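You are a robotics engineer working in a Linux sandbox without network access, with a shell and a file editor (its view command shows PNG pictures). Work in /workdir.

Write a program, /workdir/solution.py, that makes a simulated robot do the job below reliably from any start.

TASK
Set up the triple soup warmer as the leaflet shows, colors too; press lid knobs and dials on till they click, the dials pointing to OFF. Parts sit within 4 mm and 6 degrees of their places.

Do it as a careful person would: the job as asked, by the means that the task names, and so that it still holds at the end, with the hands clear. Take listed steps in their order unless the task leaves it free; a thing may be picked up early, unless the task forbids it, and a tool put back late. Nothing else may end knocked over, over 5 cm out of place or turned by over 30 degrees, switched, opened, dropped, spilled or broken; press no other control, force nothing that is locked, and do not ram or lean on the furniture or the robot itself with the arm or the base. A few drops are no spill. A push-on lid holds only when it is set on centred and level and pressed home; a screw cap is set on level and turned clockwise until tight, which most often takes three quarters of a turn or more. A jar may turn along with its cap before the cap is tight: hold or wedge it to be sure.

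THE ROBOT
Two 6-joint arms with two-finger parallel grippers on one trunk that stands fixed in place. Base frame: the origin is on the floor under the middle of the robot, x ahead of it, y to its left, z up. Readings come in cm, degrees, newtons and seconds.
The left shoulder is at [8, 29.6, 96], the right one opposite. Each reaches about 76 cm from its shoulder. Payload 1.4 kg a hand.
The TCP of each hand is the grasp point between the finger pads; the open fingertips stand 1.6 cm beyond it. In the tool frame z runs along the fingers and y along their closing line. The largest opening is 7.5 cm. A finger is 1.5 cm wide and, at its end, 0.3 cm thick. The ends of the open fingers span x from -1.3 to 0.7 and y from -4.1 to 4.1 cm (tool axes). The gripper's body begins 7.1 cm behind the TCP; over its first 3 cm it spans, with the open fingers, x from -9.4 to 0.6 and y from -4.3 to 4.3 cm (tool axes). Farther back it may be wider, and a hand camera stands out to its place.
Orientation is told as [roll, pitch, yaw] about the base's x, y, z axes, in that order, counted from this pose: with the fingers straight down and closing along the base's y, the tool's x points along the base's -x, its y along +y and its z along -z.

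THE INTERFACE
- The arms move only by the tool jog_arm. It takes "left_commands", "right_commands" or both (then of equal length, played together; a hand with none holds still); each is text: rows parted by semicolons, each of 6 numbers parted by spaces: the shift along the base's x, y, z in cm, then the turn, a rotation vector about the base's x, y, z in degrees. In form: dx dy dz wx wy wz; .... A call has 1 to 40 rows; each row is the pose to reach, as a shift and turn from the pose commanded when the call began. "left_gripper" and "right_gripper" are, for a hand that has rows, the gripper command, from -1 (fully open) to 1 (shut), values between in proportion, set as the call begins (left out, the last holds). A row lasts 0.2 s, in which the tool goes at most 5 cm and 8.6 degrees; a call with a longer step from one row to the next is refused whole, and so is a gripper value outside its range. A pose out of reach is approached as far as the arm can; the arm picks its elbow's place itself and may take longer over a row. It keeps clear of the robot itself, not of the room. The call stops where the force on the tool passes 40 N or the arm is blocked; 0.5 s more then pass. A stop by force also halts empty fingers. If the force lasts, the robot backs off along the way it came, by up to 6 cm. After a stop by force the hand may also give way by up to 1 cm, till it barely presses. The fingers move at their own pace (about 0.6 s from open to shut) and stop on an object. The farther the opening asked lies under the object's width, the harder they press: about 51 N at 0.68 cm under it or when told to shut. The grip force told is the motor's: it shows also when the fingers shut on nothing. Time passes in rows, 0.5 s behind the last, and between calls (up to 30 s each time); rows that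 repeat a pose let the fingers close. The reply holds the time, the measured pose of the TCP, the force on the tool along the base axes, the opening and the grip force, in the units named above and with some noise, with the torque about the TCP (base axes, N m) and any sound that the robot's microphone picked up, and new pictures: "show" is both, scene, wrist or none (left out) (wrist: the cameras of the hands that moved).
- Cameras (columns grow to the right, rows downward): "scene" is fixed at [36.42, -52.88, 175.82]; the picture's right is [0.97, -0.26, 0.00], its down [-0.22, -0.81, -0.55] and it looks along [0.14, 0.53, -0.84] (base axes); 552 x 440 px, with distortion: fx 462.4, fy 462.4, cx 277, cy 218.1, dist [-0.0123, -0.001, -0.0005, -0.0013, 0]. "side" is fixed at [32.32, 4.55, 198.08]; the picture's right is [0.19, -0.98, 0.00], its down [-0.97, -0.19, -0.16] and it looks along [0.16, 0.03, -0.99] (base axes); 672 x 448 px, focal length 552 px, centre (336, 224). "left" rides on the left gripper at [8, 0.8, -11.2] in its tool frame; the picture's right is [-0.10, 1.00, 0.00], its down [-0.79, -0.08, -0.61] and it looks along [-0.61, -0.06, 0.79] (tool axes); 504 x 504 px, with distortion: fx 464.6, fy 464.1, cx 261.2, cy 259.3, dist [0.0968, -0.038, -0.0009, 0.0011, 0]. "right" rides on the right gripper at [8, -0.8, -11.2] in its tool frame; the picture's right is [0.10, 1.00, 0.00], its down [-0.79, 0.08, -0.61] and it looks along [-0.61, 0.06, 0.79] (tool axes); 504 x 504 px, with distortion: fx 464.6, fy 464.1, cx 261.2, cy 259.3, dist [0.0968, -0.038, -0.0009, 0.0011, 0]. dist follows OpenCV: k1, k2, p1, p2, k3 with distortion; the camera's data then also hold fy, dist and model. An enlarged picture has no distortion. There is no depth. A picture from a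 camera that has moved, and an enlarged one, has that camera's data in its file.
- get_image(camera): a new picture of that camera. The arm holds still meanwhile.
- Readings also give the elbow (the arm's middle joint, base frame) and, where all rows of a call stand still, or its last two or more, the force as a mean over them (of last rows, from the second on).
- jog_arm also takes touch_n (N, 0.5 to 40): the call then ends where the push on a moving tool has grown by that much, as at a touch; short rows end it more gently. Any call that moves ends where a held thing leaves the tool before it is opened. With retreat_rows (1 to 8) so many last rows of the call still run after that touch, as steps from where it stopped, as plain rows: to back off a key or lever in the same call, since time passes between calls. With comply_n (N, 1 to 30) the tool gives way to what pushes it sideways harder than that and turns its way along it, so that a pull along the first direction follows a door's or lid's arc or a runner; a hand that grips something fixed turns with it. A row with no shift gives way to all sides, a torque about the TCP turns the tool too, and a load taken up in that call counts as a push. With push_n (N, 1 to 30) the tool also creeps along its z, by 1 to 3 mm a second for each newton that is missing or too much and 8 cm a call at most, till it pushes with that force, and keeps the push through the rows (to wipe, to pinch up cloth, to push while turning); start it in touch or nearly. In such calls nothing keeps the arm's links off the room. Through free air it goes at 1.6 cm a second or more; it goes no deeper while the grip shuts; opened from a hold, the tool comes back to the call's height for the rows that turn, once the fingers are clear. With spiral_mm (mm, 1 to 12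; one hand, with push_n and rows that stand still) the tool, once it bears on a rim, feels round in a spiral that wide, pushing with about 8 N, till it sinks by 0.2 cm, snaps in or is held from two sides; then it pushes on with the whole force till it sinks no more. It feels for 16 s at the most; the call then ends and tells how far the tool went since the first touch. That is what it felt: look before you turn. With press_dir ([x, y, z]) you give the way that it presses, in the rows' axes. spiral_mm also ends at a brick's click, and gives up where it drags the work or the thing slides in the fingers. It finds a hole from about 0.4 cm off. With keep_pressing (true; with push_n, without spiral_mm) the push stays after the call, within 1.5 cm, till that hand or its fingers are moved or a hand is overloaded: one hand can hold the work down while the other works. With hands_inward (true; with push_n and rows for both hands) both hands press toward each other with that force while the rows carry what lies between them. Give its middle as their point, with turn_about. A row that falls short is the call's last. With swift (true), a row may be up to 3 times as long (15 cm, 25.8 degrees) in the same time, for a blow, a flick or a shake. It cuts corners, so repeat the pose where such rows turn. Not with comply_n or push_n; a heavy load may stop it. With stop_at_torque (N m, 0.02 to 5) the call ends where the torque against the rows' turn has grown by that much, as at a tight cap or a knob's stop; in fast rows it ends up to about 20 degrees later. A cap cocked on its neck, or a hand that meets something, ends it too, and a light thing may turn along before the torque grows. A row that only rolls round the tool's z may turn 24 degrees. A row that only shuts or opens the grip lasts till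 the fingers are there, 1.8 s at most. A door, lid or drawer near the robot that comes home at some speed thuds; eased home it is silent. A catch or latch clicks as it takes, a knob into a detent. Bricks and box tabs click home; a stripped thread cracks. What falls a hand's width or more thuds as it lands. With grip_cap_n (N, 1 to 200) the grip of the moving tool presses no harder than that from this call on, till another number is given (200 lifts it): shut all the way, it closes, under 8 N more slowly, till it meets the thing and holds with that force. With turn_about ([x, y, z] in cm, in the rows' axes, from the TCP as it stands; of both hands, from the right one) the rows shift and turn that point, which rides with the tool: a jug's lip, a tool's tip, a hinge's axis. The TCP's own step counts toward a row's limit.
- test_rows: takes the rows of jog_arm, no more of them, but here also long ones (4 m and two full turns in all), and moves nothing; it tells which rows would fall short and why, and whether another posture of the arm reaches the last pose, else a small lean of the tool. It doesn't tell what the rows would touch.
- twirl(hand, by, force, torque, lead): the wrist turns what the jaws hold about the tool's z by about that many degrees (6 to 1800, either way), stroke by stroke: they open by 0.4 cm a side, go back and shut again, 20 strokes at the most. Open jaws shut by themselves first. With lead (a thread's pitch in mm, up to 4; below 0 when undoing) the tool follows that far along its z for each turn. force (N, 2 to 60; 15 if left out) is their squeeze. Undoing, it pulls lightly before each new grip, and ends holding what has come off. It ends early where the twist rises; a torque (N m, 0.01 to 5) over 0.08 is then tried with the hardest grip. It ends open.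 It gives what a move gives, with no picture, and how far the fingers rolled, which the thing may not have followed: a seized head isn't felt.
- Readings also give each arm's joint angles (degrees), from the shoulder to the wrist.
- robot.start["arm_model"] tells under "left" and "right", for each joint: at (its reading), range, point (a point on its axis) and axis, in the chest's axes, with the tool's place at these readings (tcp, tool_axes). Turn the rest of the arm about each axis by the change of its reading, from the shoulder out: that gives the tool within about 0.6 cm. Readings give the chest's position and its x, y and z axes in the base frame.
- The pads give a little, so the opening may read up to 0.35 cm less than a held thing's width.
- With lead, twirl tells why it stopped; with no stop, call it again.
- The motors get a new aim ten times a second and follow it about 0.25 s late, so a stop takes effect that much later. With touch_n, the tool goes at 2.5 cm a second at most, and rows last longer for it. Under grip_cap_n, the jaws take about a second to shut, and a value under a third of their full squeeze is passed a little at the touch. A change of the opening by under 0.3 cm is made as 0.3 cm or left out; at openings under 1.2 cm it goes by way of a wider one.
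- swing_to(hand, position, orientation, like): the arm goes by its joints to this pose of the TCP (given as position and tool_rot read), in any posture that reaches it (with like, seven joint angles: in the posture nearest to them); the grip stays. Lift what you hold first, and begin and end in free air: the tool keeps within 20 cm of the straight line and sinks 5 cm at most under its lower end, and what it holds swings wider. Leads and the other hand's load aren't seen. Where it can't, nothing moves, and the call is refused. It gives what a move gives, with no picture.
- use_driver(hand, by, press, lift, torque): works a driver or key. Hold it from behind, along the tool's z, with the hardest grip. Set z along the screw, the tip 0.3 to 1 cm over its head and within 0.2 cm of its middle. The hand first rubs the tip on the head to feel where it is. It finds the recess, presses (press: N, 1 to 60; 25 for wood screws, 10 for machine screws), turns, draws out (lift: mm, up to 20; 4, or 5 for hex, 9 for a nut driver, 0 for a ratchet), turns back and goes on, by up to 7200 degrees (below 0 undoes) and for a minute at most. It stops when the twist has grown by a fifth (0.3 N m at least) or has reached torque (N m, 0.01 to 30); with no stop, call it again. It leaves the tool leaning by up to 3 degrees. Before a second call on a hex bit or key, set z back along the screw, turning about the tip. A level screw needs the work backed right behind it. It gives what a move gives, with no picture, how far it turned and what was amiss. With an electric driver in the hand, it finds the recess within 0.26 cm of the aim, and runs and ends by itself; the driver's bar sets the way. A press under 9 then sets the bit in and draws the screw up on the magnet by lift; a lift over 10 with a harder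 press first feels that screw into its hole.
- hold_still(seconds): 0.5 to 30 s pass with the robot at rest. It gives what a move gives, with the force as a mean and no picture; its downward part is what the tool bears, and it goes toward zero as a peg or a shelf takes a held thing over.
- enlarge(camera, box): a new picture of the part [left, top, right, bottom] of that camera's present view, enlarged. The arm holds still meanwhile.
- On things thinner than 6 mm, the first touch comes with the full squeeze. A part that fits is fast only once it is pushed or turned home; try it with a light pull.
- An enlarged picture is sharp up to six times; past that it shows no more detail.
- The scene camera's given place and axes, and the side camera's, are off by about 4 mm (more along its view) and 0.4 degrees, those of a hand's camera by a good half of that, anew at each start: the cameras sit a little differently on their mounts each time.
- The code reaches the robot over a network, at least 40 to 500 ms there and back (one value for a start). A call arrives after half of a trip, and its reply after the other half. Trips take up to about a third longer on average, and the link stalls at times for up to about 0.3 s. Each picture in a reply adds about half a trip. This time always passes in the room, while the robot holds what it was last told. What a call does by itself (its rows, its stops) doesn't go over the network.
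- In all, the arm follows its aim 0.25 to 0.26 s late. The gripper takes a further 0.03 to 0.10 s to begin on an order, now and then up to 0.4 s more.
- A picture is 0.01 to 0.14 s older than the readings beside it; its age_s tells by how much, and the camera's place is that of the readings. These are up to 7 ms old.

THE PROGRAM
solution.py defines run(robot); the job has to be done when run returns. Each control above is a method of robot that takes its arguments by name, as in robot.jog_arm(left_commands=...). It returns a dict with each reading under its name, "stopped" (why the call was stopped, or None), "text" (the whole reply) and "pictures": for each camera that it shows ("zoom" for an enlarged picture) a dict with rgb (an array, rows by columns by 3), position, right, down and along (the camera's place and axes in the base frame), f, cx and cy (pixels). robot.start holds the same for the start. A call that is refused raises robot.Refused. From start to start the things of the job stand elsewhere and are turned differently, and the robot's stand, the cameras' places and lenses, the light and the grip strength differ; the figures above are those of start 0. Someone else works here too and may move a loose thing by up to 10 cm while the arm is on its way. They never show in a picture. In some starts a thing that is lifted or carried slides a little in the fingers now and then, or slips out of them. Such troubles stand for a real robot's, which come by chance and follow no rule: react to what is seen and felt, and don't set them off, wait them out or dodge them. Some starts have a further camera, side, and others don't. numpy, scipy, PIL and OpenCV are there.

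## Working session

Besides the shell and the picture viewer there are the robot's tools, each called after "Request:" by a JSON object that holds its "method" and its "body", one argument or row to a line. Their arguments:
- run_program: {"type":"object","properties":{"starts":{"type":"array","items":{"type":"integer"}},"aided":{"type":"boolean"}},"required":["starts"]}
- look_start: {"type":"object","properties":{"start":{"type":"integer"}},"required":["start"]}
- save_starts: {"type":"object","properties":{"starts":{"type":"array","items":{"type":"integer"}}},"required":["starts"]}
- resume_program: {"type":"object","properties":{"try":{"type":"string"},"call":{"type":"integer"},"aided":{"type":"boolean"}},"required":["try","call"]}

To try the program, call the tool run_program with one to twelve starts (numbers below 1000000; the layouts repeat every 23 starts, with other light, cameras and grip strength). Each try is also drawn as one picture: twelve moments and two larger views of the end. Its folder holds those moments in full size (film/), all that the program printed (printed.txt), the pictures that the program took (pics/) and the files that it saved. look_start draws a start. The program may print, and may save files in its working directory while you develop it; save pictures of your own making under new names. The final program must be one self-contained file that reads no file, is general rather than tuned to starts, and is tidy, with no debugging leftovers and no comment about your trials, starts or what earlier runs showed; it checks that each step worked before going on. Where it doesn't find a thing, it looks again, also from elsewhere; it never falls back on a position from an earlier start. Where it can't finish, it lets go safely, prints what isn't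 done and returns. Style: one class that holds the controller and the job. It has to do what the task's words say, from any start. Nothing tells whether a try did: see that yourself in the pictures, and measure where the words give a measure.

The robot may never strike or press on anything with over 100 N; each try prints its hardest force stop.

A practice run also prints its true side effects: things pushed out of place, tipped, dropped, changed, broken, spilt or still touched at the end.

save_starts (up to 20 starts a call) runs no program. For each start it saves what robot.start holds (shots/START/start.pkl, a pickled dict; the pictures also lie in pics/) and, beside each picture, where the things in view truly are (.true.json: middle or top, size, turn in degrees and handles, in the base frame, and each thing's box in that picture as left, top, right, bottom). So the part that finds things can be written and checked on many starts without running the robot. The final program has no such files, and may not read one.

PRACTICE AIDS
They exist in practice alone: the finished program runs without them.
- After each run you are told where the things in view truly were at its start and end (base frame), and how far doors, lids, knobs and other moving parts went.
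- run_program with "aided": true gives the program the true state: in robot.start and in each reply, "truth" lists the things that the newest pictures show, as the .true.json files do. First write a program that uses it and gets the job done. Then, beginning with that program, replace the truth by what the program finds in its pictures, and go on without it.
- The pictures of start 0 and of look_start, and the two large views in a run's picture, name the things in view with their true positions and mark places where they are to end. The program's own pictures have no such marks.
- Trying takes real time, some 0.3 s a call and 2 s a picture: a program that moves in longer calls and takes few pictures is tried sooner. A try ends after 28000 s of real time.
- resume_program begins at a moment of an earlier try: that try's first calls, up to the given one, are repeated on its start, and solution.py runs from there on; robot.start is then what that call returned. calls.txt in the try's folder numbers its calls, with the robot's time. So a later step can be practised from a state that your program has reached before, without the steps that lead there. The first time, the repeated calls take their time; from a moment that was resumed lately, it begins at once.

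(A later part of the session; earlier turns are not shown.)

```bash
cd /workdir; cat src/c_helpers.py
```

```text
# ---------------------------------------------------------------- the arms

SHOULDER, LINKS, ELBOW_KINK = np.array([2.0, 96.0]), np.array([26.4, 25.23, 7.4]), 13.76
WRIST = np.array([-4.4, 0.0, -16.63])
JOINT_RANGE = np.array([[-120, -30, 32, -86, 30, -116], [120, 116, 166, 86, 150, 116]])
FRICTION = np.array([0.22, 0.95, 0.48, 0.45, 0.5, 0.42])
STIFFNESS = np.array([80.0, 80.0, 80.0, 10.0, 10.0, 10.0])
PAD, FINGERTIP = np.array([-0.15, 0.0, 0.75]), np.array([0.65, 0.0, 1.6])
BACKLASH = np.array([0.1, 0.03, 0.0, 0.0, 0.12, 0.05])
MOST_LEAD = 4.8  # a call that ends with the tool farther than this from its aim may count as blocked
SWAY, SWAY_RANGE = np.array([0.13, 0.13, 0.13, 0.3, 0.4, 0.25]), 40.0


def joint_points(side, q):
    """Shoulder, elbow and the two wrist points of the left (+1) or right (-1) arm."""
    angles = np.radians(np.cumsum(q[1:4]) - [0, ELBOW_KINK, 0])
    plane = SHOULDER + np.cumsum(np.r_[[[0, 0]], LINKS[:, None] * np.c_[np.sin(angles), np.cos(angles)]], axis=0)
    yaw = np.radians(-side * q[0])
    return np.c_[6 + plane[:, 0] * np.cos(yaw), 30 * side + plane[:, 0] * np.sin(yaw), plane[:, 1]]


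def forward(side, q):
    wrist = Rotation.from_euler("YXZ", [q[1:4].sum() - 180, side * (q[4] - 90), side * q[5]], degrees=True)
    rotation = turn([0, 0, -side * q[0]]) @ wrist.as_matrix() @ DOWN
    return rigid(rotation, joint_points(side, q)[3] - rotation @ WRIST)


def joints_for(side, pose, least_elbow=ELBOW_KINK):
    """Joint angles for one or many tool poses; out of reach, the arm points that way with its least bend."""
    x, y, z = (pose[..., :3, :3] @ WRIST + pose[..., :3, 3] - (6, 30 * side, 0)).T
    yaw = np.degrees(np.arctan2(y, x))
    hand = turn(np.multiply.outer(-yaw, UP)) @ pose[..., :3, :3] @ DOWN
    pitch, sway, roll = Rotation.from_matrix(hand).as_euler("YXZ", degrees=True).T
    out = np.hypot(x, y) - SHOULDER[0] + LINKS[2] * np.sin(np.radians(pitch))
    up = z - SHOULDER[1] + LINKS[2] * np.cos(np.radians(pitch))
    upper, lower = LINKS[:2]
    bend = np.arccos(np.clip((out ** 2 + up ** 2 - upper ** 2 - lower ** 2) / (2 * upper * lower), -1, 1))
    bend = np.maximum(bend, np.radians(least_elbow - ELBOW_KINK))
    shoulder = np.degrees(np.arctan2(out, up) - np.arctan2(lower * np.sin(bend), upper + lower * np.cos(bend)))
    elbow = np.degrees(bend) + ELBOW_KINK
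    return np.stack([-side * yaw, shoulder, elbow, pitch + 180 - shoulder - elbow, 90 + side * sway, side * roll], -1)


def joint_room(q):
    """How many degrees the joints keep from their limits."""
    return np.minimum(q - JOINT_RANGE[0], JOINT_RANGE[1] - q).min(-1)


def joint_twists(side, q):
    """Columns: the tool's twist for one degree of each joint."""
    pose = forward(side, q)
    return np.array([between(pose, forward(side, q + step)) * 100 for step in np.eye(6) / 100]).T


def lead_for(side, q, force):
    """How far the joints' aims must lie beyond their angles for the tool to push with this force."""
    return np.degrees(np.degrees(joint_twists(side, q)[:3]).T @ force / 100 / STIFFNESS)


@cache
def grasps_for(kind, tipped):
    """Tool poses in a part's frame, by grip, tilt and azimuth, and how awkward each is."""
    rule, tilts = HANDLING[kind], np.arange(-138.0, 140, 4) if tipped else np.arange(2.0, 75, 2)
    azimuths = (0, 180) if rule.flat else range(0, 360, 8)
    poses = np.zeros((len(rule.grips), len(tilts), len(azimuths), 4, 4))
    for i, (ahead, beside, skew) in enumerate(rule.grips):
        spins = np.array([at(yaw=azimuth + skew) for azimuth in azimuths])
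        for j, tilt in enumerate(tilts):
            axes, height = pointing(0, tilt), rule.tips + pointing(0, np.clip(tilt, 0, 74))[2] @ (PAD - FINGERTIP)
            pad = ahead - tipped * rule.shy * np.clip(tilt / 40, -1, 1), beside, height
            poses[i, j] = spins @ rigid(axes, pad - axes @ PAD)
    return poses, np.minimum(np.abs(tilts[:, None] - 20) / 30, 2) ** 2 + np.abs(rule.grips)[:, 2, None, None] / 25


def stances(kind, tips, step):
    """A part's poses on level ground with its middle over the origin, tipped by these angles in all directions."""
    for tip in tips:
        count = 360 / step * (1 if HANDLING[kind].flat else np.sin(np.radians(tip)))
        for yaw in np.linspace(0, 360, max(1, round(count)), endpoint=False):
            axes = turn([0, 0, yaw]) @ turn([0, tip, 0])
            points = SHAPES[kind].cloud @ axes.T
            yield rigid(axes, -np.r_[points.mean(0)[:2], points[:, 2].min()])


def straight_line(start, end):
    twist = between(start, end)
    count = int(max(np.linalg.norm(twist[:3]), np.linalg.norm(twist[3:]) / 3)) + 1
    return np.array([screw(twist * (i + 1) / count, start[:3, 3]) @ start for i in range(count)])


# ---------------------------------------------------------------- pictures

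DIRECTIONS, FAINT, CELL = 12, 0.25, 0.35
FIT_SLACK, GROUP_SLACK, SEARCH_SLACK = ([shift] * 3 + [swing] * 3 for shift, swing in ((0.02, 0.06), (0.2, 0.5), (0.35, 6)))


def camera_pose(picture):
    axes = np.array([picture["right"], picture["down"], picture["along"]], float).T
    return rigid(Rotation.from_matrix(axes).as_matrix(), picture["position"])


def lens_of(picture):
    return Record(focal=np.array([picture["f"], picture.get("fy", picture["f"])]),
                  centre=np.array([picture["cx"], picture["cy"]]) - 0.5,
                  dist=picture.get("dist", np.zeros(5)), size=np.array(picture["rgb"].shape[1::-1]))


def project(lens, points):
    """Pixels of points given in the camera's frame."""
    depth = np.maximum(points[..., 2], 0.5)
    x, y = points[..., 0] / depth, points[..., 1] / depth
    k1, k2, p1, p2, k3 = lens.dist
    r = np.minimum(x * x + y * y, 1.2)
    gain = 1 + r * (k1 + r * (k2 + r * k3))
    return np.stack([x * gain + 2 * p1 * x * y + p2 * (r + 2 * x * x),
                     y * gain + p1 * (r + 2 * y * y) + 2 * p2 * x * y], -1) * lens.focal + lens.centre


def framed(lens, points, margin=4):
    pixels = project(lens, points)
    return (points[:, 2] > 2) & (pixels > margin).all(1) & (pixels < lens.size - margin).all(1)


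def sample(image, pixels):
    pixels = pixels.astype(np.float32)
    return cv2.remap(image, pixels[..., 0], pixels[..., 1], cv2.INTER_LINEAR, borderMode=cv2.BORDER_REPLICATE)


def digest(picture):
    """A picture with its gradients, ready for matching."""
    image = cv2.GaussianBlur(picture["rgb"].astype(np.float32), (0, 0), 0.8)
    return Record(lens=lens_of(picture), image=image, maps={},
                  dx=cv2.Sobel(image, cv2.CV_32F, 1, 0) / 8, dy=cv2.Sobel(image, cv2.CV_32F, 0, 1) / 8,
                  gain=(cv2.GaussianBlur(image, (0, 0), 1.2) + 8) ** -0.5)


def edge_maps(view, blur):
    """For each direction, how much nearer than usual each pixel lies to such an edge."""
    if not view.maps:
        dx, dy = (cv2.GaussianBlur(d, (0, 0), 0.7) * view.gain for d in (view.dx, view.dy))
        xx, xy, yy = (dx * dx).sum(2), (dx * dy).sum(2), (dy * dy).sum(2)
        angle, strength = np.arctan2(2 * xy, xx - yy) / 2, np.sqrt(np.hypot(2 * xy, xx - yy))
        parts = [(200 * strength * f(angle)).astype(np.int16) for f in (np.cos, np.sin)]
        ridges = (cv2.Canny(*parts, 200 * FAINT, 300 * FAINT, L2gradient=True) > 0) * strength / (strength + 3 * FAINT)
        view.maps[0] = [ridges * (np.abs(wrap(np.degrees(angle) - 180 * k / DIRECTIONS, 180)) < 17)
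                        for k in range(DIRECTIONS)]
    if blur not in view.maps:
        disc = cv2.getStructuringElement(cv2.MORPH_ELLIPSE, (2 * blur + 1,) * 2)
        near = [cv2.GaussianBlur(cv2.dilate(m, disc), (0, 0), 0.7 * blur) for m in view.maps[0]]
        view.maps[blur] = np.pad([m - 0.7 * cv2.blur(m, (12 * blur + 9,) * 2) for m in near], ((0, 0), (1, 1), (1, 1)))
    return view.maps[blur]


def without_edges(view, pixels):
    """A copy of a view in which the edges at these pixels don't count."""
    edge_maps(view, 1)
    mask = np.ones(view.image.shape[:2], np.uint8)
    mask[tuple(np.rint(pixels[:, ::-1]).astype(int).T)] = 0
    mask = cv2.erode(mask, np.ones((5, 5)))
    return Record(lens=view.lens, maps={0: [ridges * mask for ridges in view.maps[0]]})


def edge_score(view, poses, points, tangents, blur):
    """How well the edge samples fit the picture at each of many poses in the camera's frame."""
    maps, scores = edge_maps(view, blur), []
    ends = np.vstack([points, points + 0.05 * tangents]).astype(np.float32)
    for batch in np.array_split(poses.astype(np.float32), len(poses) // 1000 + 1):
        pixels, ahead = np.split(project(view.lens, ends @ batch[:, :3, :3].transpose(0, 2, 1) + batch[:, None, :3, 3]), 2, 1)
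        along = ahead - pixels
        direction = np.rint(np.arctan2(along[..., 0], -along[..., 1]) * DIRECTIONS / np.pi).astype(int) % DIRECTIONS
        cell = np.clip(np.rint(pixels) + 1, 0, view.lens.size + 1).astype(int)
        scores.append(maps[direction, cell[..., 1], cell[..., 0]].mean(1))
    return np.concatenate(scores)


def edge_motion(lens, points, tangents, pivot):
    """Pixels and normals of edge samples, and their motion along the normals for a twist about the pivot."""
    pixels = project(lens, points)
    along = unit(project(lens, points + 0.01 * tangents) - pixels)
    normals = np.c_[-along[:, 1], along[:, 0]]
    shifts = np.stack([((project(lens, points + step) - pixels) * normals).sum(1) * 100 for step in np.eye(3) / 100], 1)
    return pixels, normals, np.c_[shifts, np.radians(np.cross(points - pivot, shifts))]


def edges_across(view, pixels, normals, reach):
    """Offsets and weights of the picture's edges along each normal."""
    steps = np.arange(-reach - 1, reach + 1.01)
    along = normals[:, ::-1] * (1, -1)
    grid = pixels[:, None] + steps[:, None] * normals[:, None]
    dx, dy = (sum(sample(d, grid + k * along[:, None]) for k in (-1.5, 0, 1.5)) / 3 for d in (view.dx, view.dy))
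    nx, ny = normals[:, 0, None, None], normals[:, 1, None, None]
    across, gain = dx * nx + dy * ny, sample(view.gain, grid)
    strength = np.linalg.norm(across * gain, axis=2) - 1.2 * np.linalg.norm((dx * ny - dy * nx) * gain, axis=2)
    slope = np.linalg.norm(across, axis=2)
    a, b, c = slope[:, :-2], slope[:, 1:-1], slope[:, 2:]
    strength = np.maximum(strength[:, 1:-1] - 0.6 * FAINT, 0) * ((b > a) & (b >= c))
    return steps[1:-1] + np.clip(0.5 * (a - c) / np.minimum(a - 2 * b + c, -1e-6), -1, 1), strength / (strength + 2 * FAINT)


def likely_twists(view, points, tangents, pivot, cov, random):
    """The few best twists of an edge model within its uncertainty, by a coarse-to-fine search."""
    few = slice(None, None, len(points) // 130 + 1)
    points, tangents = points[few], tangents[few]
    root = np.linalg.cholesky(cov)
    motion = edge_motion(view.lens, points, tangents, pivot)[2] @ root
    power, modes = np.linalg.eigh(motion.T @ motion / len(points))
    root, reach = root @ modes, np.sqrt(np.abs(power)) + 1e-6
    if reach.max() < 1:
        return [np.zeros(6)]
    cells = {blur: np.prod(np.maximum(1, 3 * reach / blur)) for blur in (1, 2, 4)}
    blur = min([b for b in cells if cells[b] < 1500], default=4)
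    draws = random.normal(size=(int(np.clip(2 * cells[blur], 300, 40000)), 6)) * 1.4 * (reach > blur / 3)
    for blur in [b for b in (4, 2, 1) if b <= blur] + [1]:
        twists = draws @ root.T
        poses = np.zeros((len(draws), 3, 4))
        poses[:, :, :3], poses[:, :, 3] = turn(twists[:, 3:]), pivot + twists[:, :3]
        score = edge_score(view, poses, points - pivot, tangents, blur) - (draws ** 2).sum(1) / 200
        best = []
        for i in np.argsort(-score)[:400]:
            if len(best) < 24 and (not best or np.linalg.norm((draws[best] - draws[i]) * reach, axis=1).min() > 1.3 * blur):
                best.append(i)
        leaders = [twists[i] for i in best[:4] if score[i] > score[best[0]] - 0.05]
        kept = draws[best + best[:4] * 3]
        draws = np.vstack([kept] + [kept + random.normal(size=kept.shape) * np.minimum(0.7, 0.6 * blur / reach)
                                    for _ in range(20)])
    return leaders


def settle(view, points, tangents, pivot, cov, twist):
    """Fits an edge model to the nearest edges: its twist, the information gained and the share that fits."""
    prior = np.linalg.inv(cov)
    for widths in ((1.8, 1.5, 1.2), (1.2, 1.0, 0.8), (0.8, 0.8)):
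        pose = screw(twist, pivot)
        moved = carry(pose, points)
        pixels, normals, motion = edge_motion(view.lens, moved, tangents @ pose[:3, :3].T, pivot + twist[:3])
        offsets, weights = edges_across(view, pixels, normals, 5)
        scatter = 0.5 ** 2 + (0.025 * view.lens.focal[0] / moved[:, 2]) ** 2
        step = np.zeros(6)
        for width in widths:
            misses = offsets - (motion @ step)[:, None]
            belief = weights * np.exp(-misses ** 2 / (2 * width ** 2 * np.maximum(1, scatter[:, None])))
            belief /= 0.15 + belief.sum(1, keepdims=True)
            share = 1 / (scatter * (4 + belief.sum() / 25))
            information = motion.T @ (motion * (belief.sum(1) * share)[:, None])
            step = np.linalg.solve(information + prior, motion.T @ ((belief * offsets).sum(1) * share) - prior @ twist)
        twist = twist + step
    found, tolerance = np.minimum(3 * weights, 1), np.maximum(1, np.sqrt(scatter))[:, None]
    hits = (found * (np.abs(misses) < tolerance)).max(1).mean()
    chance = min(0.5, (found * (np.abs(misses) > 2) * tolerance / 3.5).sum(1).mean())
    return Record(twist=twist, information=information, count=len(points), quality=(hits - chance) / (1 - chance),
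                  score=belief.sum(1).mean() - twist @ prior @ twist / 150)
```

```bash
cd /workdir; cat src/d_estimate.py
```

```text
# ---------------------------------------------------------------- the controller and the job

class SoupWarmerJob:
    def __init__(self, robot):
        self.robot = robot
        self.random = np.random.default_rng(0)
        self.frames, self.things, self.cov = [], [], np.zeros((0, 0))
        self.boards, self.seats, self.snaps, self.known_costs = {}, [], 0, {}
        pictures = robot.start["pictures"]
        self.fixed = [self.add_camera(name, None, camera_pose(pictures[name]), pictures[name], 0.5, 0.4)
                      for name in ("scene", "side") if name in pictures]
        self.arms = [self.add_arm("left", 1), self.add_arm("right", -1)]

    # ------------------------------------------------------------ frames and their filter

    def add_frame(self, name, parent, pose, sigma, **more):
        size = len(self.cov)
        self.cov = np.pad(self.cov, (0, 6))
        frame = Record(name=name, parent=parent, pose=pose, slots=slice(size, size + 6),
                       basis=np.eye(6), learnt=np.zeros(6), **more)
        self.frames.append(frame)
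        self.loosen(frame, sigma)
        return frame

    def add_camera(self, name, parent, pose, picture, shift, swing):
        return self.add_frame(name, parent, pose, [shift] * 3 + [swing] * 3, lens=lens_of(picture))

    def add_arm(self, name, side):
        start, arm = self.robot.start, Record(name=name, side=side, slack=np.zeros(6), load=None, finger_fits=0)
        arm.base = self.add_frame(name + " base", None, at(8, 30 * side, 96), [0.4] * 3 + [0.2, 0.5, 0.2])
        arm.flange = self.add_frame(name + " joints", arm.base, np.eye(4), [0.5, 1.0, 1.0, 2.0, 1.5, 3.5])
        arm.bend = self.add_frame(name + " bend", arm.flange, np.eye(4), [0.25] * 3 + [0.5] * 3)
        arm.hand = self.add_frame(name + " hand", arm.bend, np.eye(4), SWAY)
        arm.fingers = [self.add_frame("finger", arm.hand, np.eye(4), np.zeros(6), kind="finger", shape=shape_)
                       for shape_ in FINGERS]
        self.take_reading(arm, start)
        arm.aim, arm.sag = arm.q, np.zeros(6)
        arm.mount = inverse(arm.read) @ camera_pose(start["pictures"][name])
        arm.camera = self.add_camera(name, arm.hand, arm.mount, start["pictures"][name], 0.2, 0.25)
        arm.body = shape([np.zeros((0, 10))], camera_bodies(arm.mount), step=0.9)
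        arm.cloud = np.vstack([arm.body.cloud] + [skin(body, 2.2) for body in HAND_BODIES])
        return arm

    def take_reading(self, arm, reply):
        angles = reply[arm.name + "_tool_rot"]
        self.set_read(arm, rigid(Rotation.from_euler("xyz", angles, degrees=True).as_matrix() @ DOWN,
                                 reply[arm.name + "_position"]))
        arm.gap, arm.force = reply[arm.name + "_finger_gap"], np.array(reply[arm.name + "_wrist_force"])
        for finger, side in zip(arm.fingers, (1, -1)):
            finger.pose = at(y=side * arm.gap / 2)

    def set_read(self, arm, pose):
        """Takes in where the motors say the tool is; what was learnt about its sway fades with the way gone."""
        q = joints_for(arm.side, pose)
        way = q - getattr(arm, "q", q)
        arm.q, arm.read, arm.slack = q, pose, np.clip(arm.slack - way, -BACKLASH, BACKLASH)
        true = q + arm.slack + arm.flange.learnt
        arm.flange.pose = at(-8, -30 * arm.side, -96) @ forward(arm.side, true)
        arm.flange.basis = np.kron(np.eye(2), arm.flange.pose[:3, :3].T) @ joint_twists(arm.side, true)
        kept = np.exp(-np.linalg.norm(way) / SWAY_RANGE)
        arm.hand.pose = screw(kept * between(np.eye(4), arm.hand.pose))
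        self.remap(arm.hand, kept * np.eye(6))
        self.loosen(arm.hand, SWAY * np.sqrt(1 - kept ** 2))

    def world(self, frame):
        return np.eye(4) if frame is None else self.world(frame.parent) @ frame.pose

    def relative(self, frame, origin):
        return inverse(self.world(origin)) @ self.world(frame)

    def drift(self, frame):
        """Maps the filter's errors to a frame's twist, in world axes about the world's origin."""
        if frame is None:
            return np.zeros((6, len(self.cov)))
        matrix = self.drift(frame.parent)
        matrix[:, frame.slots] += in_world(self.world(frame)) @ frame.basis
        return matrix

    def drift_from(self, frame, origin):
        """The same for its twist against another frame, in its own axes."""
        return np.linalg.solve(in_world(self.world(frame)), self.drift(frame) - self.drift(origin))

    def doubt(self, frame, origin):
        matrix = self.drift_from(frame, origin)
        return np.sqrt(np.abs(np.diag(matrix @ self.cov @ matrix.T)))

    def loosen(self, frame, sigma):
        self.cov[frame.slots, frame.slots] += np.diag(np.square(sigma)) if np.ndim(sigma) == 1 else sigma

    def remap(self, frame, matrix):
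        self.cov[frame.slots] = matrix @ self.cov[frame.slots]
        self.cov[:, frame.slots] = self.cov[:, frame.slots] @ matrix.T

    def reset(self, frame, parent, pose, sigma):
        frame.parent, frame.pose = parent, pose
        self.remap(frame, np.zeros((6, 6)))
        self.loosen(frame, sigma)

    def hang(self, frame, parent):
        """Lets a frame ride on another one from now on."""
        change = np.eye(len(self.cov))
        change[frame.slots] = self.drift_from(frame, parent)
        self.cov = change @ self.cov @ change.T
        frame.pose, frame.parent = self.relative(frame, parent), parent

    def correct(self, matrix, cov, information, twist):
        """The filter's update, from a fitted twist whose prior covariance was cov."""
        cross = self.cov @ matrix.T
        change = cross @ np.linalg.solve(cov, twist)
        self.cov -= cross @ information @ np.linalg.solve(np.eye(len(cov)) + cov @ information, cross.T)
        self.cov = (self.cov + self.cov.T) / 2
        for frame in self.frames:
            step = screw(frame.basis @ change[frame.slots])
            frame.pose, frame.learnt = frame.pose @ step, frame.learnt + change[frame.slots]
            if hasattr(frame, "kind") and np.trace(step) < 3.999:
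                self.remap(frame, np.kron(np.eye(2), step[:3, :3].T))

    def observe(self, matrix, values, sigma):
        """The filter's update from measured values of some of its errors."""
        cov = matrix @ self.cov @ matrix.T + 1e-8 * np.eye(len(matrix))
        noise = np.diag(np.square(sigma))
        self.correct(matrix, cov, np.linalg.inv(noise), cov @ np.linalg.solve(cov + noise, values))

    def rest_on(self, part, pose):
        """Tells the filter that a part stands level at the height of this pose on its parent."""
        error = between(np.eye(4), inverse(part.pose) @ at(*part.pose[:2, 3], pose[2, 3], heading(part.pose)))
        self.observe(self.drift_from(part, part.parent)[2:5], error[2:5], [0.04, 0.4, 0.4])

    # ------------------------------------------------------------ seeing

    def arm_solids(self, arm, links=True):
        pose = self.world(arm.hand)
        solids = placed(HAND_SOLIDS, pose)
        for finger in arm.fingers:
            solids += placed(finger.shape.solids, pose @ finger.pose)
        if links:
            points = joint_points(arm.side, arm.q)
            solids += [solid(beam(a, b, 4.2)) for a, b in zip(points, points[1:])] + placed(arm.body.solids, pose)
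        return solids

    def present(self):
        return [thing for thing in self.things if not thing.lost]

    def solids_of(self, things):
        return [s for thing in things for s in placed(thing.shape.solids, self.world(thing))]

    def blockers(self, camera):
        solids = [s for arm in self.arms for s in self.arm_solids(arm, camera is not arm.camera)]
        return solids + self.solids_of(self.present())

    def visible_edges(self, view, thing, spacing=3.5):
        """Points and tangents of the edges that a thing should show, in the camera's frame."""
        eye, pose, edges = self.world(view.camera), self.world(thing), thing.shape.edges
        points, normals, facing = outline(edges, carry(inverse(pose), eye[:3, 3]))
        seen = inverse(eye) @ pose
        local = carry(seen, points)
        density = facing * SAMPLE_STEP * view.lens.focal[0] / np.maximum(local[:, 2], 2) / spacing
        keep = np.flatnonzero((edges[:, 9] < density) & framed(view.lens, local))
        keep = keep[~hidden(view.blockers, carry(pose, points[keep]), eye[:3, 3])]
        keep = keep[::len(keep) // 500 + 1]
        tangents = unit(edges[keep, 3:6] - edges[keep, 7:8] * normals[keep])
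        return local[keep], tangents @ seen[:3, :3].T

    def fit(self, view, things, slack=FIT_SLACK, jump=None, needed=0.4):
        """Fits things to a picture as one rigid group; with jump, the first may have moved by that covariance."""
        shown = [self.visible_edges(view, thing) for thing in things]
        points, tangents = (np.vstack(part) for part in zip(*shown))
        if len(points) < 20:
            return None
        pivot = points.mean(0)
        to_pivot = np.linalg.inv(in_world(self.world(view.camera) @ at(*pivot)))
        drift = sum(len(s[0]) * self.drift(thing) for s, thing in zip(shown, things) if len(s[0])) / len(points)
        matrix = to_pivot @ (drift - self.drift(view.camera))
        cov = matrix @ self.cov @ matrix.T + np.diag(np.square(slack))
        if jump is not None:
            cov += matrix[:, things[0].slots] @ jump @ matrix[:, things[0].slots].T
        points, tangents = points[::len(points) // 600 + 1], tangents[::len(points) // 600 + 1]
        fit = max((settle(view, points, tangents, pivot, cov, twist)
                   for twist in likely_twists(view, points, tangents, pivot, cov, self.random)), key=lambda f: f.score)
        fit.matrix, fit.cov, fit.good = matrix, cov, fit.quality > needed + 3 / fit.count
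        return fit

    def accept(self, fit):
        if fit and fit.good:
            self.correct(fit.matrix, fit.cov, fit.information, fit.twist)
        return fit

    def track(self, view, thing, jump):
        """Fits one thing where it should be, or where it has slipped or been pushed to if that fits clearly better."""
        fit = self.fit(view, [thing])
        holder = next((arm for arm in self.arms if arm.load is thing), None)
        if fit and fit.quality < 0.9 and (holder is None or view.camera is holder.camera):
            moved = self.fit(view, [thing], jump=jump)
            if moved and moved.good and moved.score > fit.score + 0.07:
                self.loosen(thing, jump)
                self.accept(moved)
                view.blockers = self.blockers(view.camera)
                return self.accept(self.fit(view, [thing], GROUP_SLACK))
        return self.accept(fit)

    def jump_of(self, thing):
        """The covariance of a sudden move: a slide between the pads, or a push over the table."""
        if any(arm.load is thing for arm in self.arms):
            pad = lever(thing.pose[:3, 3] - PAD)
            root = np.kron(np.eye(2), thing.pose[:3, :3].T) @ pad @ np.diag([0.35, 0.06, 0.35, 1.5, 6, 1.5])
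        else:
            sigma = [0.5, 0.5, 0.05, 0.5, 0.5, 4] if thing.kind in HANDLING else [0.3, 0.3, 0.01, 0.02, 0.02, 0.7]
            root = np.kron(np.eye(2), self.world(thing)[:3, :3].T) @ np.diag(sigma)
        return root @ root.T

    def take_view(self, camera, around=None, size=11):
        """A new picture; a fixed camera's is enlarged around a point."""
        if around is None:
            picture = self.robot.get_image(camera=camera.name)["pictures"][camera.name]
        else:
            point, lens = carry(inverse(self.world(camera)), around), camera.lens
            half = lens.size * np.clip(size * lens.focal[0] / point[2] / lens.size[1], 1 / 12, 0.5)
            centre = np.clip(project(lens, point), half, lens.size - half)
            box = [int(v) for v in np.r_[centre - half, centre + half]]
            picture = self.robot.enlarge(camera=camera.name, box=box)["pictures"]["zoom"]
        for arm in self.arms:
            if camera is arm.camera:
                self.set_read(arm, camera_pose(picture) @ inverse(arm.mount))
        view = digest(picture)
        view.camera, view.blockers = camera, self.blockers(camera)
        return view

    def study(self, view, focus=()):
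        """Corrects the filter from a picture. Returns how well each thing in focus fits, None where it isn't in view."""
        for arm in self.arms:
            if view.camera is arm.camera and arm.finger_fits < 4 and arm.gap > 4 and arm.load is None:
                fit = self.accept(self.fit(view, arm.fingers, [0.08] * 3 + [0.1] * 3, needed=0.5))
                arm.finger_fits += bool(fit and fit.good)
                view.blockers = self.blockers(view.camera)
        counts = [(len(self.visible_edges(view, t)[0]), t) for t in self.present()
                  if not any(arm.load is t for arm in self.arms)]
        still = [t for count, t in sorted(counts, key=lambda pair: -pair[0]) if count >= 20]
        if still and self.doubt(view.camera, still[0])[3:].max() > 0.3:
            self.accept(self.fit(view, still, GROUP_SLACK, needed=0.25))
            view.blockers = self.blockers(view.camera)
        others = [t for t in still if not any(t is f for f in focus)]
        for thing in others[:6] + [t for t in others[6:] if t.sightings < 2]:
            self.note(view, thing, self.accept(self.fit(view, [thing])))
        return [self.note(view, thing, self.track(view, thing, self.jump_of(thing))) for thing in focus]

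    def note(self, view, thing, fit):
        """Counts a sighting and reads the thing's colour or pointer."""
        if fit and fit.good:
            thing.sightings += 1
            if thing.kind in COLOURED:
                colours = self.colours_at(view, thing, COLOURED[thing.kind])
                if np.isfinite(colours[:, 0]).sum() > 8:
                    red, green = np.nanmedian(colours, axis=0)[:2]
                    thing.tints.append((red - green) / (red + green + 10))
            if thing.kind == "dial":
                self.read_pointer(view, thing)
        return fit and fit.good

    def colours_at(self, view, thing, points):
        eye, points = self.world(view.camera), carry(self.world(thing), points)
        local = carry(inverse(eye), points)
        colours = sample(view.image, project(view.lens, local)[None])[0]
        colours[hidden(view.blockers, points, eye[:3, 3]) | ~framed(view.lens, local)] = np.nan
        return colours

    def read_pointer(self, view, dial):
        """Measures the dial's turn from its red stripe, which lies along its -x."""
        eye = self.relative(view.camera, dial)[:3, 3] - 1.8 * UP
        scale = view.lens.focal[0] * eye[2] / (eye @ eye)
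        angles = np.arange(-180, 180, 2.0)
        rays = -np.c_[np.cos(np.radians(angles)), np.sin(np.radians(angles)), 0 * angles]
        colours = self.colours_at(view, dial, np.vstack([r * rays + 1.82 * UP for r in (0.7, 0.85, 1.0, 1.15)]))
        redness = ((colours[:, 0] - colours[:, 1]) / (colours[:, 0] + colours[:, 1] + 20)).reshape(4, -1).mean(0)
        if scale < 5 or np.isfinite(redness).mean() < 0.5:
            return
        redness -= np.nanmedian(redness)
        peak = np.nanargmax(redness)
        around = redness[(peak + np.arange(-10, 11)) % len(angles)]
        if redness[peak] > 0.06 and np.isfinite(around).all():
            weights = np.maximum(around - 0.4 * redness[peak], 0)
            angle = wrap(angles[peak] + 2 * weights @ np.arange(-10, 11) / weights.sum())
            if abs(angle) > 5 + 3 * self.doubt(dial, view.camera)[5]:
                self.loosen(dial, [0, 0, 0, 0, 0, abs(angle)])
            self.observe(self.drift_from(dial, view.camera)[5:], [angle], [0.7 + 20 / scale])
            dial.pointer_seen = True

    def look(self, arm, focus, far=0, enough=None):
        """Looks with a hand's camera, then with up to so many others, until enough() or they lose sight of the focus.

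        Returns for each picture whether the last thing in focus was where it is now believed to be.
        """
        results = [self.study(self.take_view(arm.camera), focus)[-1]] if arm else []
        others = self.fixed + [other.camera for other in self.arms if other is not arm] if far else []
        sights = [len(self.visible_edges(Record(camera=c, lens=c.lens, blockers=self.blockers(c)), focus[-1], 0.5)[0])
                  for c in others]
        for i in np.argsort(sights)[::-1][:far]:
            if sights[i] > 25 and not (enough and any(results) and enough()):
                around = carry(self.world(focus[-1]), 2 * UP)
                results.append(self.study(self.take_view(others[i], around), focus)[-1])
        return results

    def measure(self, arm, part, against, accuracy):
        """Looks until a part's place against another frame is known that well. Returns whether it was seen."""
        focus = [against, part] if hasattr(against, "kind") else [part]
        return any(self.look(arm, focus, 3, lambda: self.doubt(part, against)[:2].max() < accuracy))
```

```bash
cd /workdir; cat src/e_motion.py
```

```text
    # ------------------------------------------------------------ moving

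    def joints(self, arm, poses):
        """The joint readings at which the hand truly has these poses."""
        back = at(8, 30 * arm.side, 96) @ inverse(arm.base.pose)
        flanges = back @ poses @ inverse(arm.bend.pose @ arm.hand.pose)
        return joints_for(arm.side, flanges, JOINT_RANGE[0, 2] - 1 + arm.flange.learnt[2]) - arm.flange.learnt

    def hand_at(self, arm, q):
        flange = at(-8, -30 * arm.side, -96) @ forward(arm.side, q + arm.flange.learnt)
        return arm.base.pose @ flange @ arm.bend.pose @ arm.hand.pose

    def send(self, arm, aims, **options):
        """Plays commanded joint angles as rows, and notes snaps and a part that leaves the fingers."""
        steps = []
        for start, end in zip([arm.aim, *aims], aims):
            far = between(forward(arm.side, start), forward(arm.side, end))
            count = int(max(np.linalg.norm(far[:3]) / 4.7, np.linalg.norm(far[3:]) / 8)) + 1
            steps += list(np.linspace(start, end, count + 1)[1:])
        for first in range(0, len(steps), 40):
            origin, batch = forward(arm.side, arm.aim), steps[first:first + 40]
            rows = ";".join(" ".join(f"{v:.4f}" for v in between(origin, forward(arm.side, aim))) for aim in batch)
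            reply = self.robot.jog_arm(**{arm.name + "_commands": rows}, **options)
            self.take_reading(arm, reply)
            self.snaps += "snap" in reply["text"]
            arm.aim, part = batch[-1], arm.load
            slipped = part and arm.gap < HANDLING[part.kind].width - 0.7
            if slipped:
                self.hang(part, None)
                arm.load, part.lost = None, True
            if reply["stopped"]:
                self.aim_afresh(arm, reply[arm.name + "_joint angles"])
            if slipped:
                raise RuntimeError(f"the {part.name} slipped out of the fingers")
            if reply["stopped"]:
                return

    def aim_afresh(self, arm, posture):
        """A stop leaves the commanded pose unknown, so this sets one that holds the arm where it is."""
        arm.aim, aim = arm.q, arm.q + self.holding_lead(arm, arm.q)
        pose = forward(arm.side, aim)
        angles = Rotation.from_matrix(pose[:3, :3] @ DOWN).as_euler("xyz", degrees=True)
        with suppress(self.robot.Refused):
            reply = self.robot.swing_to(hand=arm.name, position=pose[:3, 3].tolist(), orientation=angles.tolist(), like=posture)
            self.take_reading(arm, reply)
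            arm.aim = arm.q if reply["stopped"] else aim

    def ease_aim(self, arm, *aims):
        """Takes the joints' aims gently through these, with no regard to where the arm is."""
        rows = []
        for start, end in zip([arm.aim, *aims], aims):
            rows += list(np.linspace(start, end, int(np.abs(end - start).sum() / 5) + 2)[1:])
        self.send(arm, rows + rows[-1:])

    def holding_lead(self, arm, q):
        """How far the aims must lie beyond the joints to bear the arm's and the load's weight."""
        return arm.sag + (lead_for(arm.side, q, HANDLING[arm.load.kind].weight * UP) if arm.load else 0)

    def glide(self, arm, legs, speed=1.0, free=True, **options):
        """Follows legs of joint angles, easing each in and out and leading the joints through their friction."""
        aims, q, lead, way = [], arm.q, arm.aim - arm.q, np.zeros(6)
        for leg in legs:
            leg = np.vstack([q, leg])
            poses = [forward(arm.side, point) for point in leg]
            moves = np.array([between(a, b) for a, b in zip(poses, poses[1:])])
            rows = np.max([np.linalg.norm(moves[:, :3], axis=1) / 4, np.linalg.norm(moves[:, 3:], axis=1) / 6.8,
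                           np.abs(np.diff(leg, axis=0)).max(1) / 10], axis=0)
            length = np.r_[0, np.cumsum(rows + 1e-6)]
            share = np.linspace(0, 1, int(1.5 * length[-1] / speed) + (5 if aims else 3))
            track = np.array([np.interp(share ** 2 * (3 - 2 * share) * length[-1], length, joint) for joint in leg.T]).T
            for i, point in enumerate(track):
                ahead = track[min(i + 2, len(track) - 1)] - track[max(i - 1, 0)]
                way = np.where(np.abs(ahead) > 0.02, np.sign(ahead), way)
                middle = self.holding_lead(arm, point)
                change = np.where(way == 0, np.clip(lead - middle, -FRICTION / 2, FRICTION / 2), way * FRICTION) + middle - lead
                lead = lead + change * min(0.7 if i == 0 else 1, 1.3 / (np.abs(change[:3]).max() + 1e-6),
                                           2.5 / (np.abs(change[3:]).max() + 1e-6))
                aims.append(point + lead)
            q = leg[-1]
        aims.append(aims[-1])
        if np.linalg.norm(between(forward(arm.side, q), forward(arm.side, aims[-1]))[:3]) > MOST_LEAD:
            aims += [aims[-1]] * 2 + [q + middle]
        self.send(arm, aims, **options)
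        if free:
            if np.linalg.norm(between(arm.read, forward(arm.side, q)) / ([3] * 3 + [6] * 3)) > 1:
                raise RuntimeError(f"the {arm.name} hand fell short of its goal")
            arm.sag = np.clip(arm.sag + 0.2 * np.abs(way) * (q - arm.q), -1, 1)

    def set_grip(self, arm, gap):
        self.send(arm, [arm.aim], **{arm.name + "_gripper": float(np.clip(1 - gap / 3.75, -1, 1))})

    def within_reach(self, arm, pose, pivot):
        """The pose, tipped about the pivot by a few degrees where the joints need that."""
        for angle in (0, 1, 2, 3, 4, 5, 6, 8):
            tipped = screw(np.r_[0, 0, 0, -angle * pose[:3, 1]], pivot) @ pose
            if joint_room(self.joints(arm, tipped)) > 0:
                return tipped
        raise RuntimeError(f"the {arm.name} hand can't reach that far")

    def move_straight(self, arm, pose, speed=0.6, free=True):
        poses = straight_line(self.world(arm.hand), pose)
        q = self.joints(arm, poses)
        q += np.sign(q[-1] - arm.q) * BACKLASH * (np.abs(q[-1] - arm.q) > 0.2)
        self.glide(arm, [np.clip(q, *(JOINT_RANGE + [[-1], [1]]))], speed, free)

    def steer(self, arm, pose, point, tolerance, tries=4):
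        """Small corrections until a point that rides with the hand is where this pose puts it; returns the miss."""
        weights, leeway = np.array([1, 1, 0.5, 0.035, 0.035, 0.03]), np.array([0, 0, 0.12, 0.6, 0.6, 0.6])
        for done in range(tries + 1):
            hand = self.world(arm.hand)
            error = between(hand @ at(*point), pose @ at(*point))
            error -= np.clip(error, -leeway, leeway)
            if done == tries or np.linalg.norm(weights * error) < tolerance * (1 + 0.25 * done):
                return np.linalg.norm(error[:2])
            moves = weights[:, None] * (lever(hand[:3, :3] @ point) @ joint_twists(arm.side, arm.q))
            damping = np.diag(np.array([0.1, 0.12, 0.08, 0.01, 0.01, 0.005]) ** 2)
            step = np.linalg.solve(moves.T @ moves + damping, moves.T @ (weights * error))
            step = np.where(np.abs(step) < 0.06, 0, step + np.sign(step) * BACKLASH + arm.slack)
            self.glide(arm, [np.clip(arm.q + step, *(JOINT_RANGE + [[-1], [1]]))])

    def push(self, arm, pose, forces):
        """Leans toward a pose with each of these further forces in turn."""
        q = self.joints(arm, pose)
        self.ease_aim(arm, *[q + self.holding_lead(arm, q) + lead_for(arm.side, q, force) for force in forces])

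    # ------------------------------------------------------------ planning ways

    def obstacles(self, without=None):
        """Solids to keep clear of: the things, the table, the leaflet and the room's right side."""
        solids = [s for thing in self.present() if thing is not without for s in placed(thing.shape.bulk, self.world(thing))]
        if "warmer" in self.boards:
            solids += placed([LEAFLET_SPACE], self.world(self.boards["warmer"]))
        return solids + ROOM

    def finger_cloud(self, gap):
        return np.vstack([finger.cloud + (0, side * gap / 2, 0) for finger, side in zip(FINGERS, (1, -1))])

    def raised(self, arm, q, height):
        """Joint angles that take the hand up to a height: straight while they can, then by the shoulder."""
        path, pose = [q], self.hand_at(arm, q)
        while pose[2, 3] < height - 0.3:
            above = self.joints(arm, at(z=1) @ pose)
            if joint_room(above) < min(4, joint_room(q)):
                above = q - [0, 1.2, 0, 0, 0, 0]
            q, pose = above, self.hand_at(arm, above)
            path.append(q)

    def travel(self, arm, pose, gap=None):
        """Goes up, across and down to a pose, by the lowest way that keeps clear."""
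        goal = self.joints(arm, pose)
        solids = self.obstacles(arm.load) + [s for other in self.arms if other is not arm for s in self.arm_solids(other)]
        cloud = np.vstack([arm.cloud, self.finger_cloud(max(arm.gap, gap or 0))]
                          + ([carry(arm.load.pose, arm.load.shape.cloud)] if arm.load else []))
        lowest, ways = min(pose[2, 3], self.world(arm.hand)[2, 3]), []
        ends = gaps(solids, np.array([self.hand_at(arm, arm.q), pose]), cloud).min(0)
        for height in lowest + np.arange(0, 26, 2.5):
            up, down = self.raised(arm, arm.q, height), self.raised(arm, goal, height)[::-1]
            count = int(np.abs(down[0] - up[-1]).max() / 1.5) + 2
            across = np.linspace(up[-1], down[0], count)
            poses = np.array([self.hand_at(arm, q) for q in np.vstack([up, across, down])])
            near = [np.linalg.norm(poses[:, :2, 3] - poses[i, :2, 3], axis=1) for i in (0, -1)]
            needed = np.min([np.full(len(poses), 2.2)] + [end - 0.3 + 0.6 * far for end, far in zip(ends, near)], axis=0)
            spare = (gaps(solids, poses, cloud).min(0) - needed).min()
            ways.append((spare, [leg[1:] for leg in (up, across, down) if len(leg) > 1]))
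            if spare > 0:
                break
        spare, legs = max(ways, key=lambda way: way[0])
        if spare < -1.2:
            raise RuntimeError(f"there is no clear way for the {arm.name} hand")
        options = {} if gap is None else {arm.name + "_gripper": float(1 - gap / 3.75)}
        self.glide(arm, legs, 0.8 if arm.load else 1.0, **options)

    def rise(self, arm, height):
        self.glide(arm, [self.raised(arm, arm.q, self.world(arm.hand)[2, 3] + height)[1:]], 0.5)

    def park(self, *arms):
        for arm in arms:
            pose = rigid(pointing(*PARKS[arm.name][1]), PARKS[arm.name][0])
            if np.linalg.norm(self.world(arm.hand)[:3, 3] - pose[:3, 3]) > 4:
                self.travel(arm, pose, 7.5)

    def make_room_for(self, arm):
        self.park(*(other for other in self.arms if other is not arm))
```

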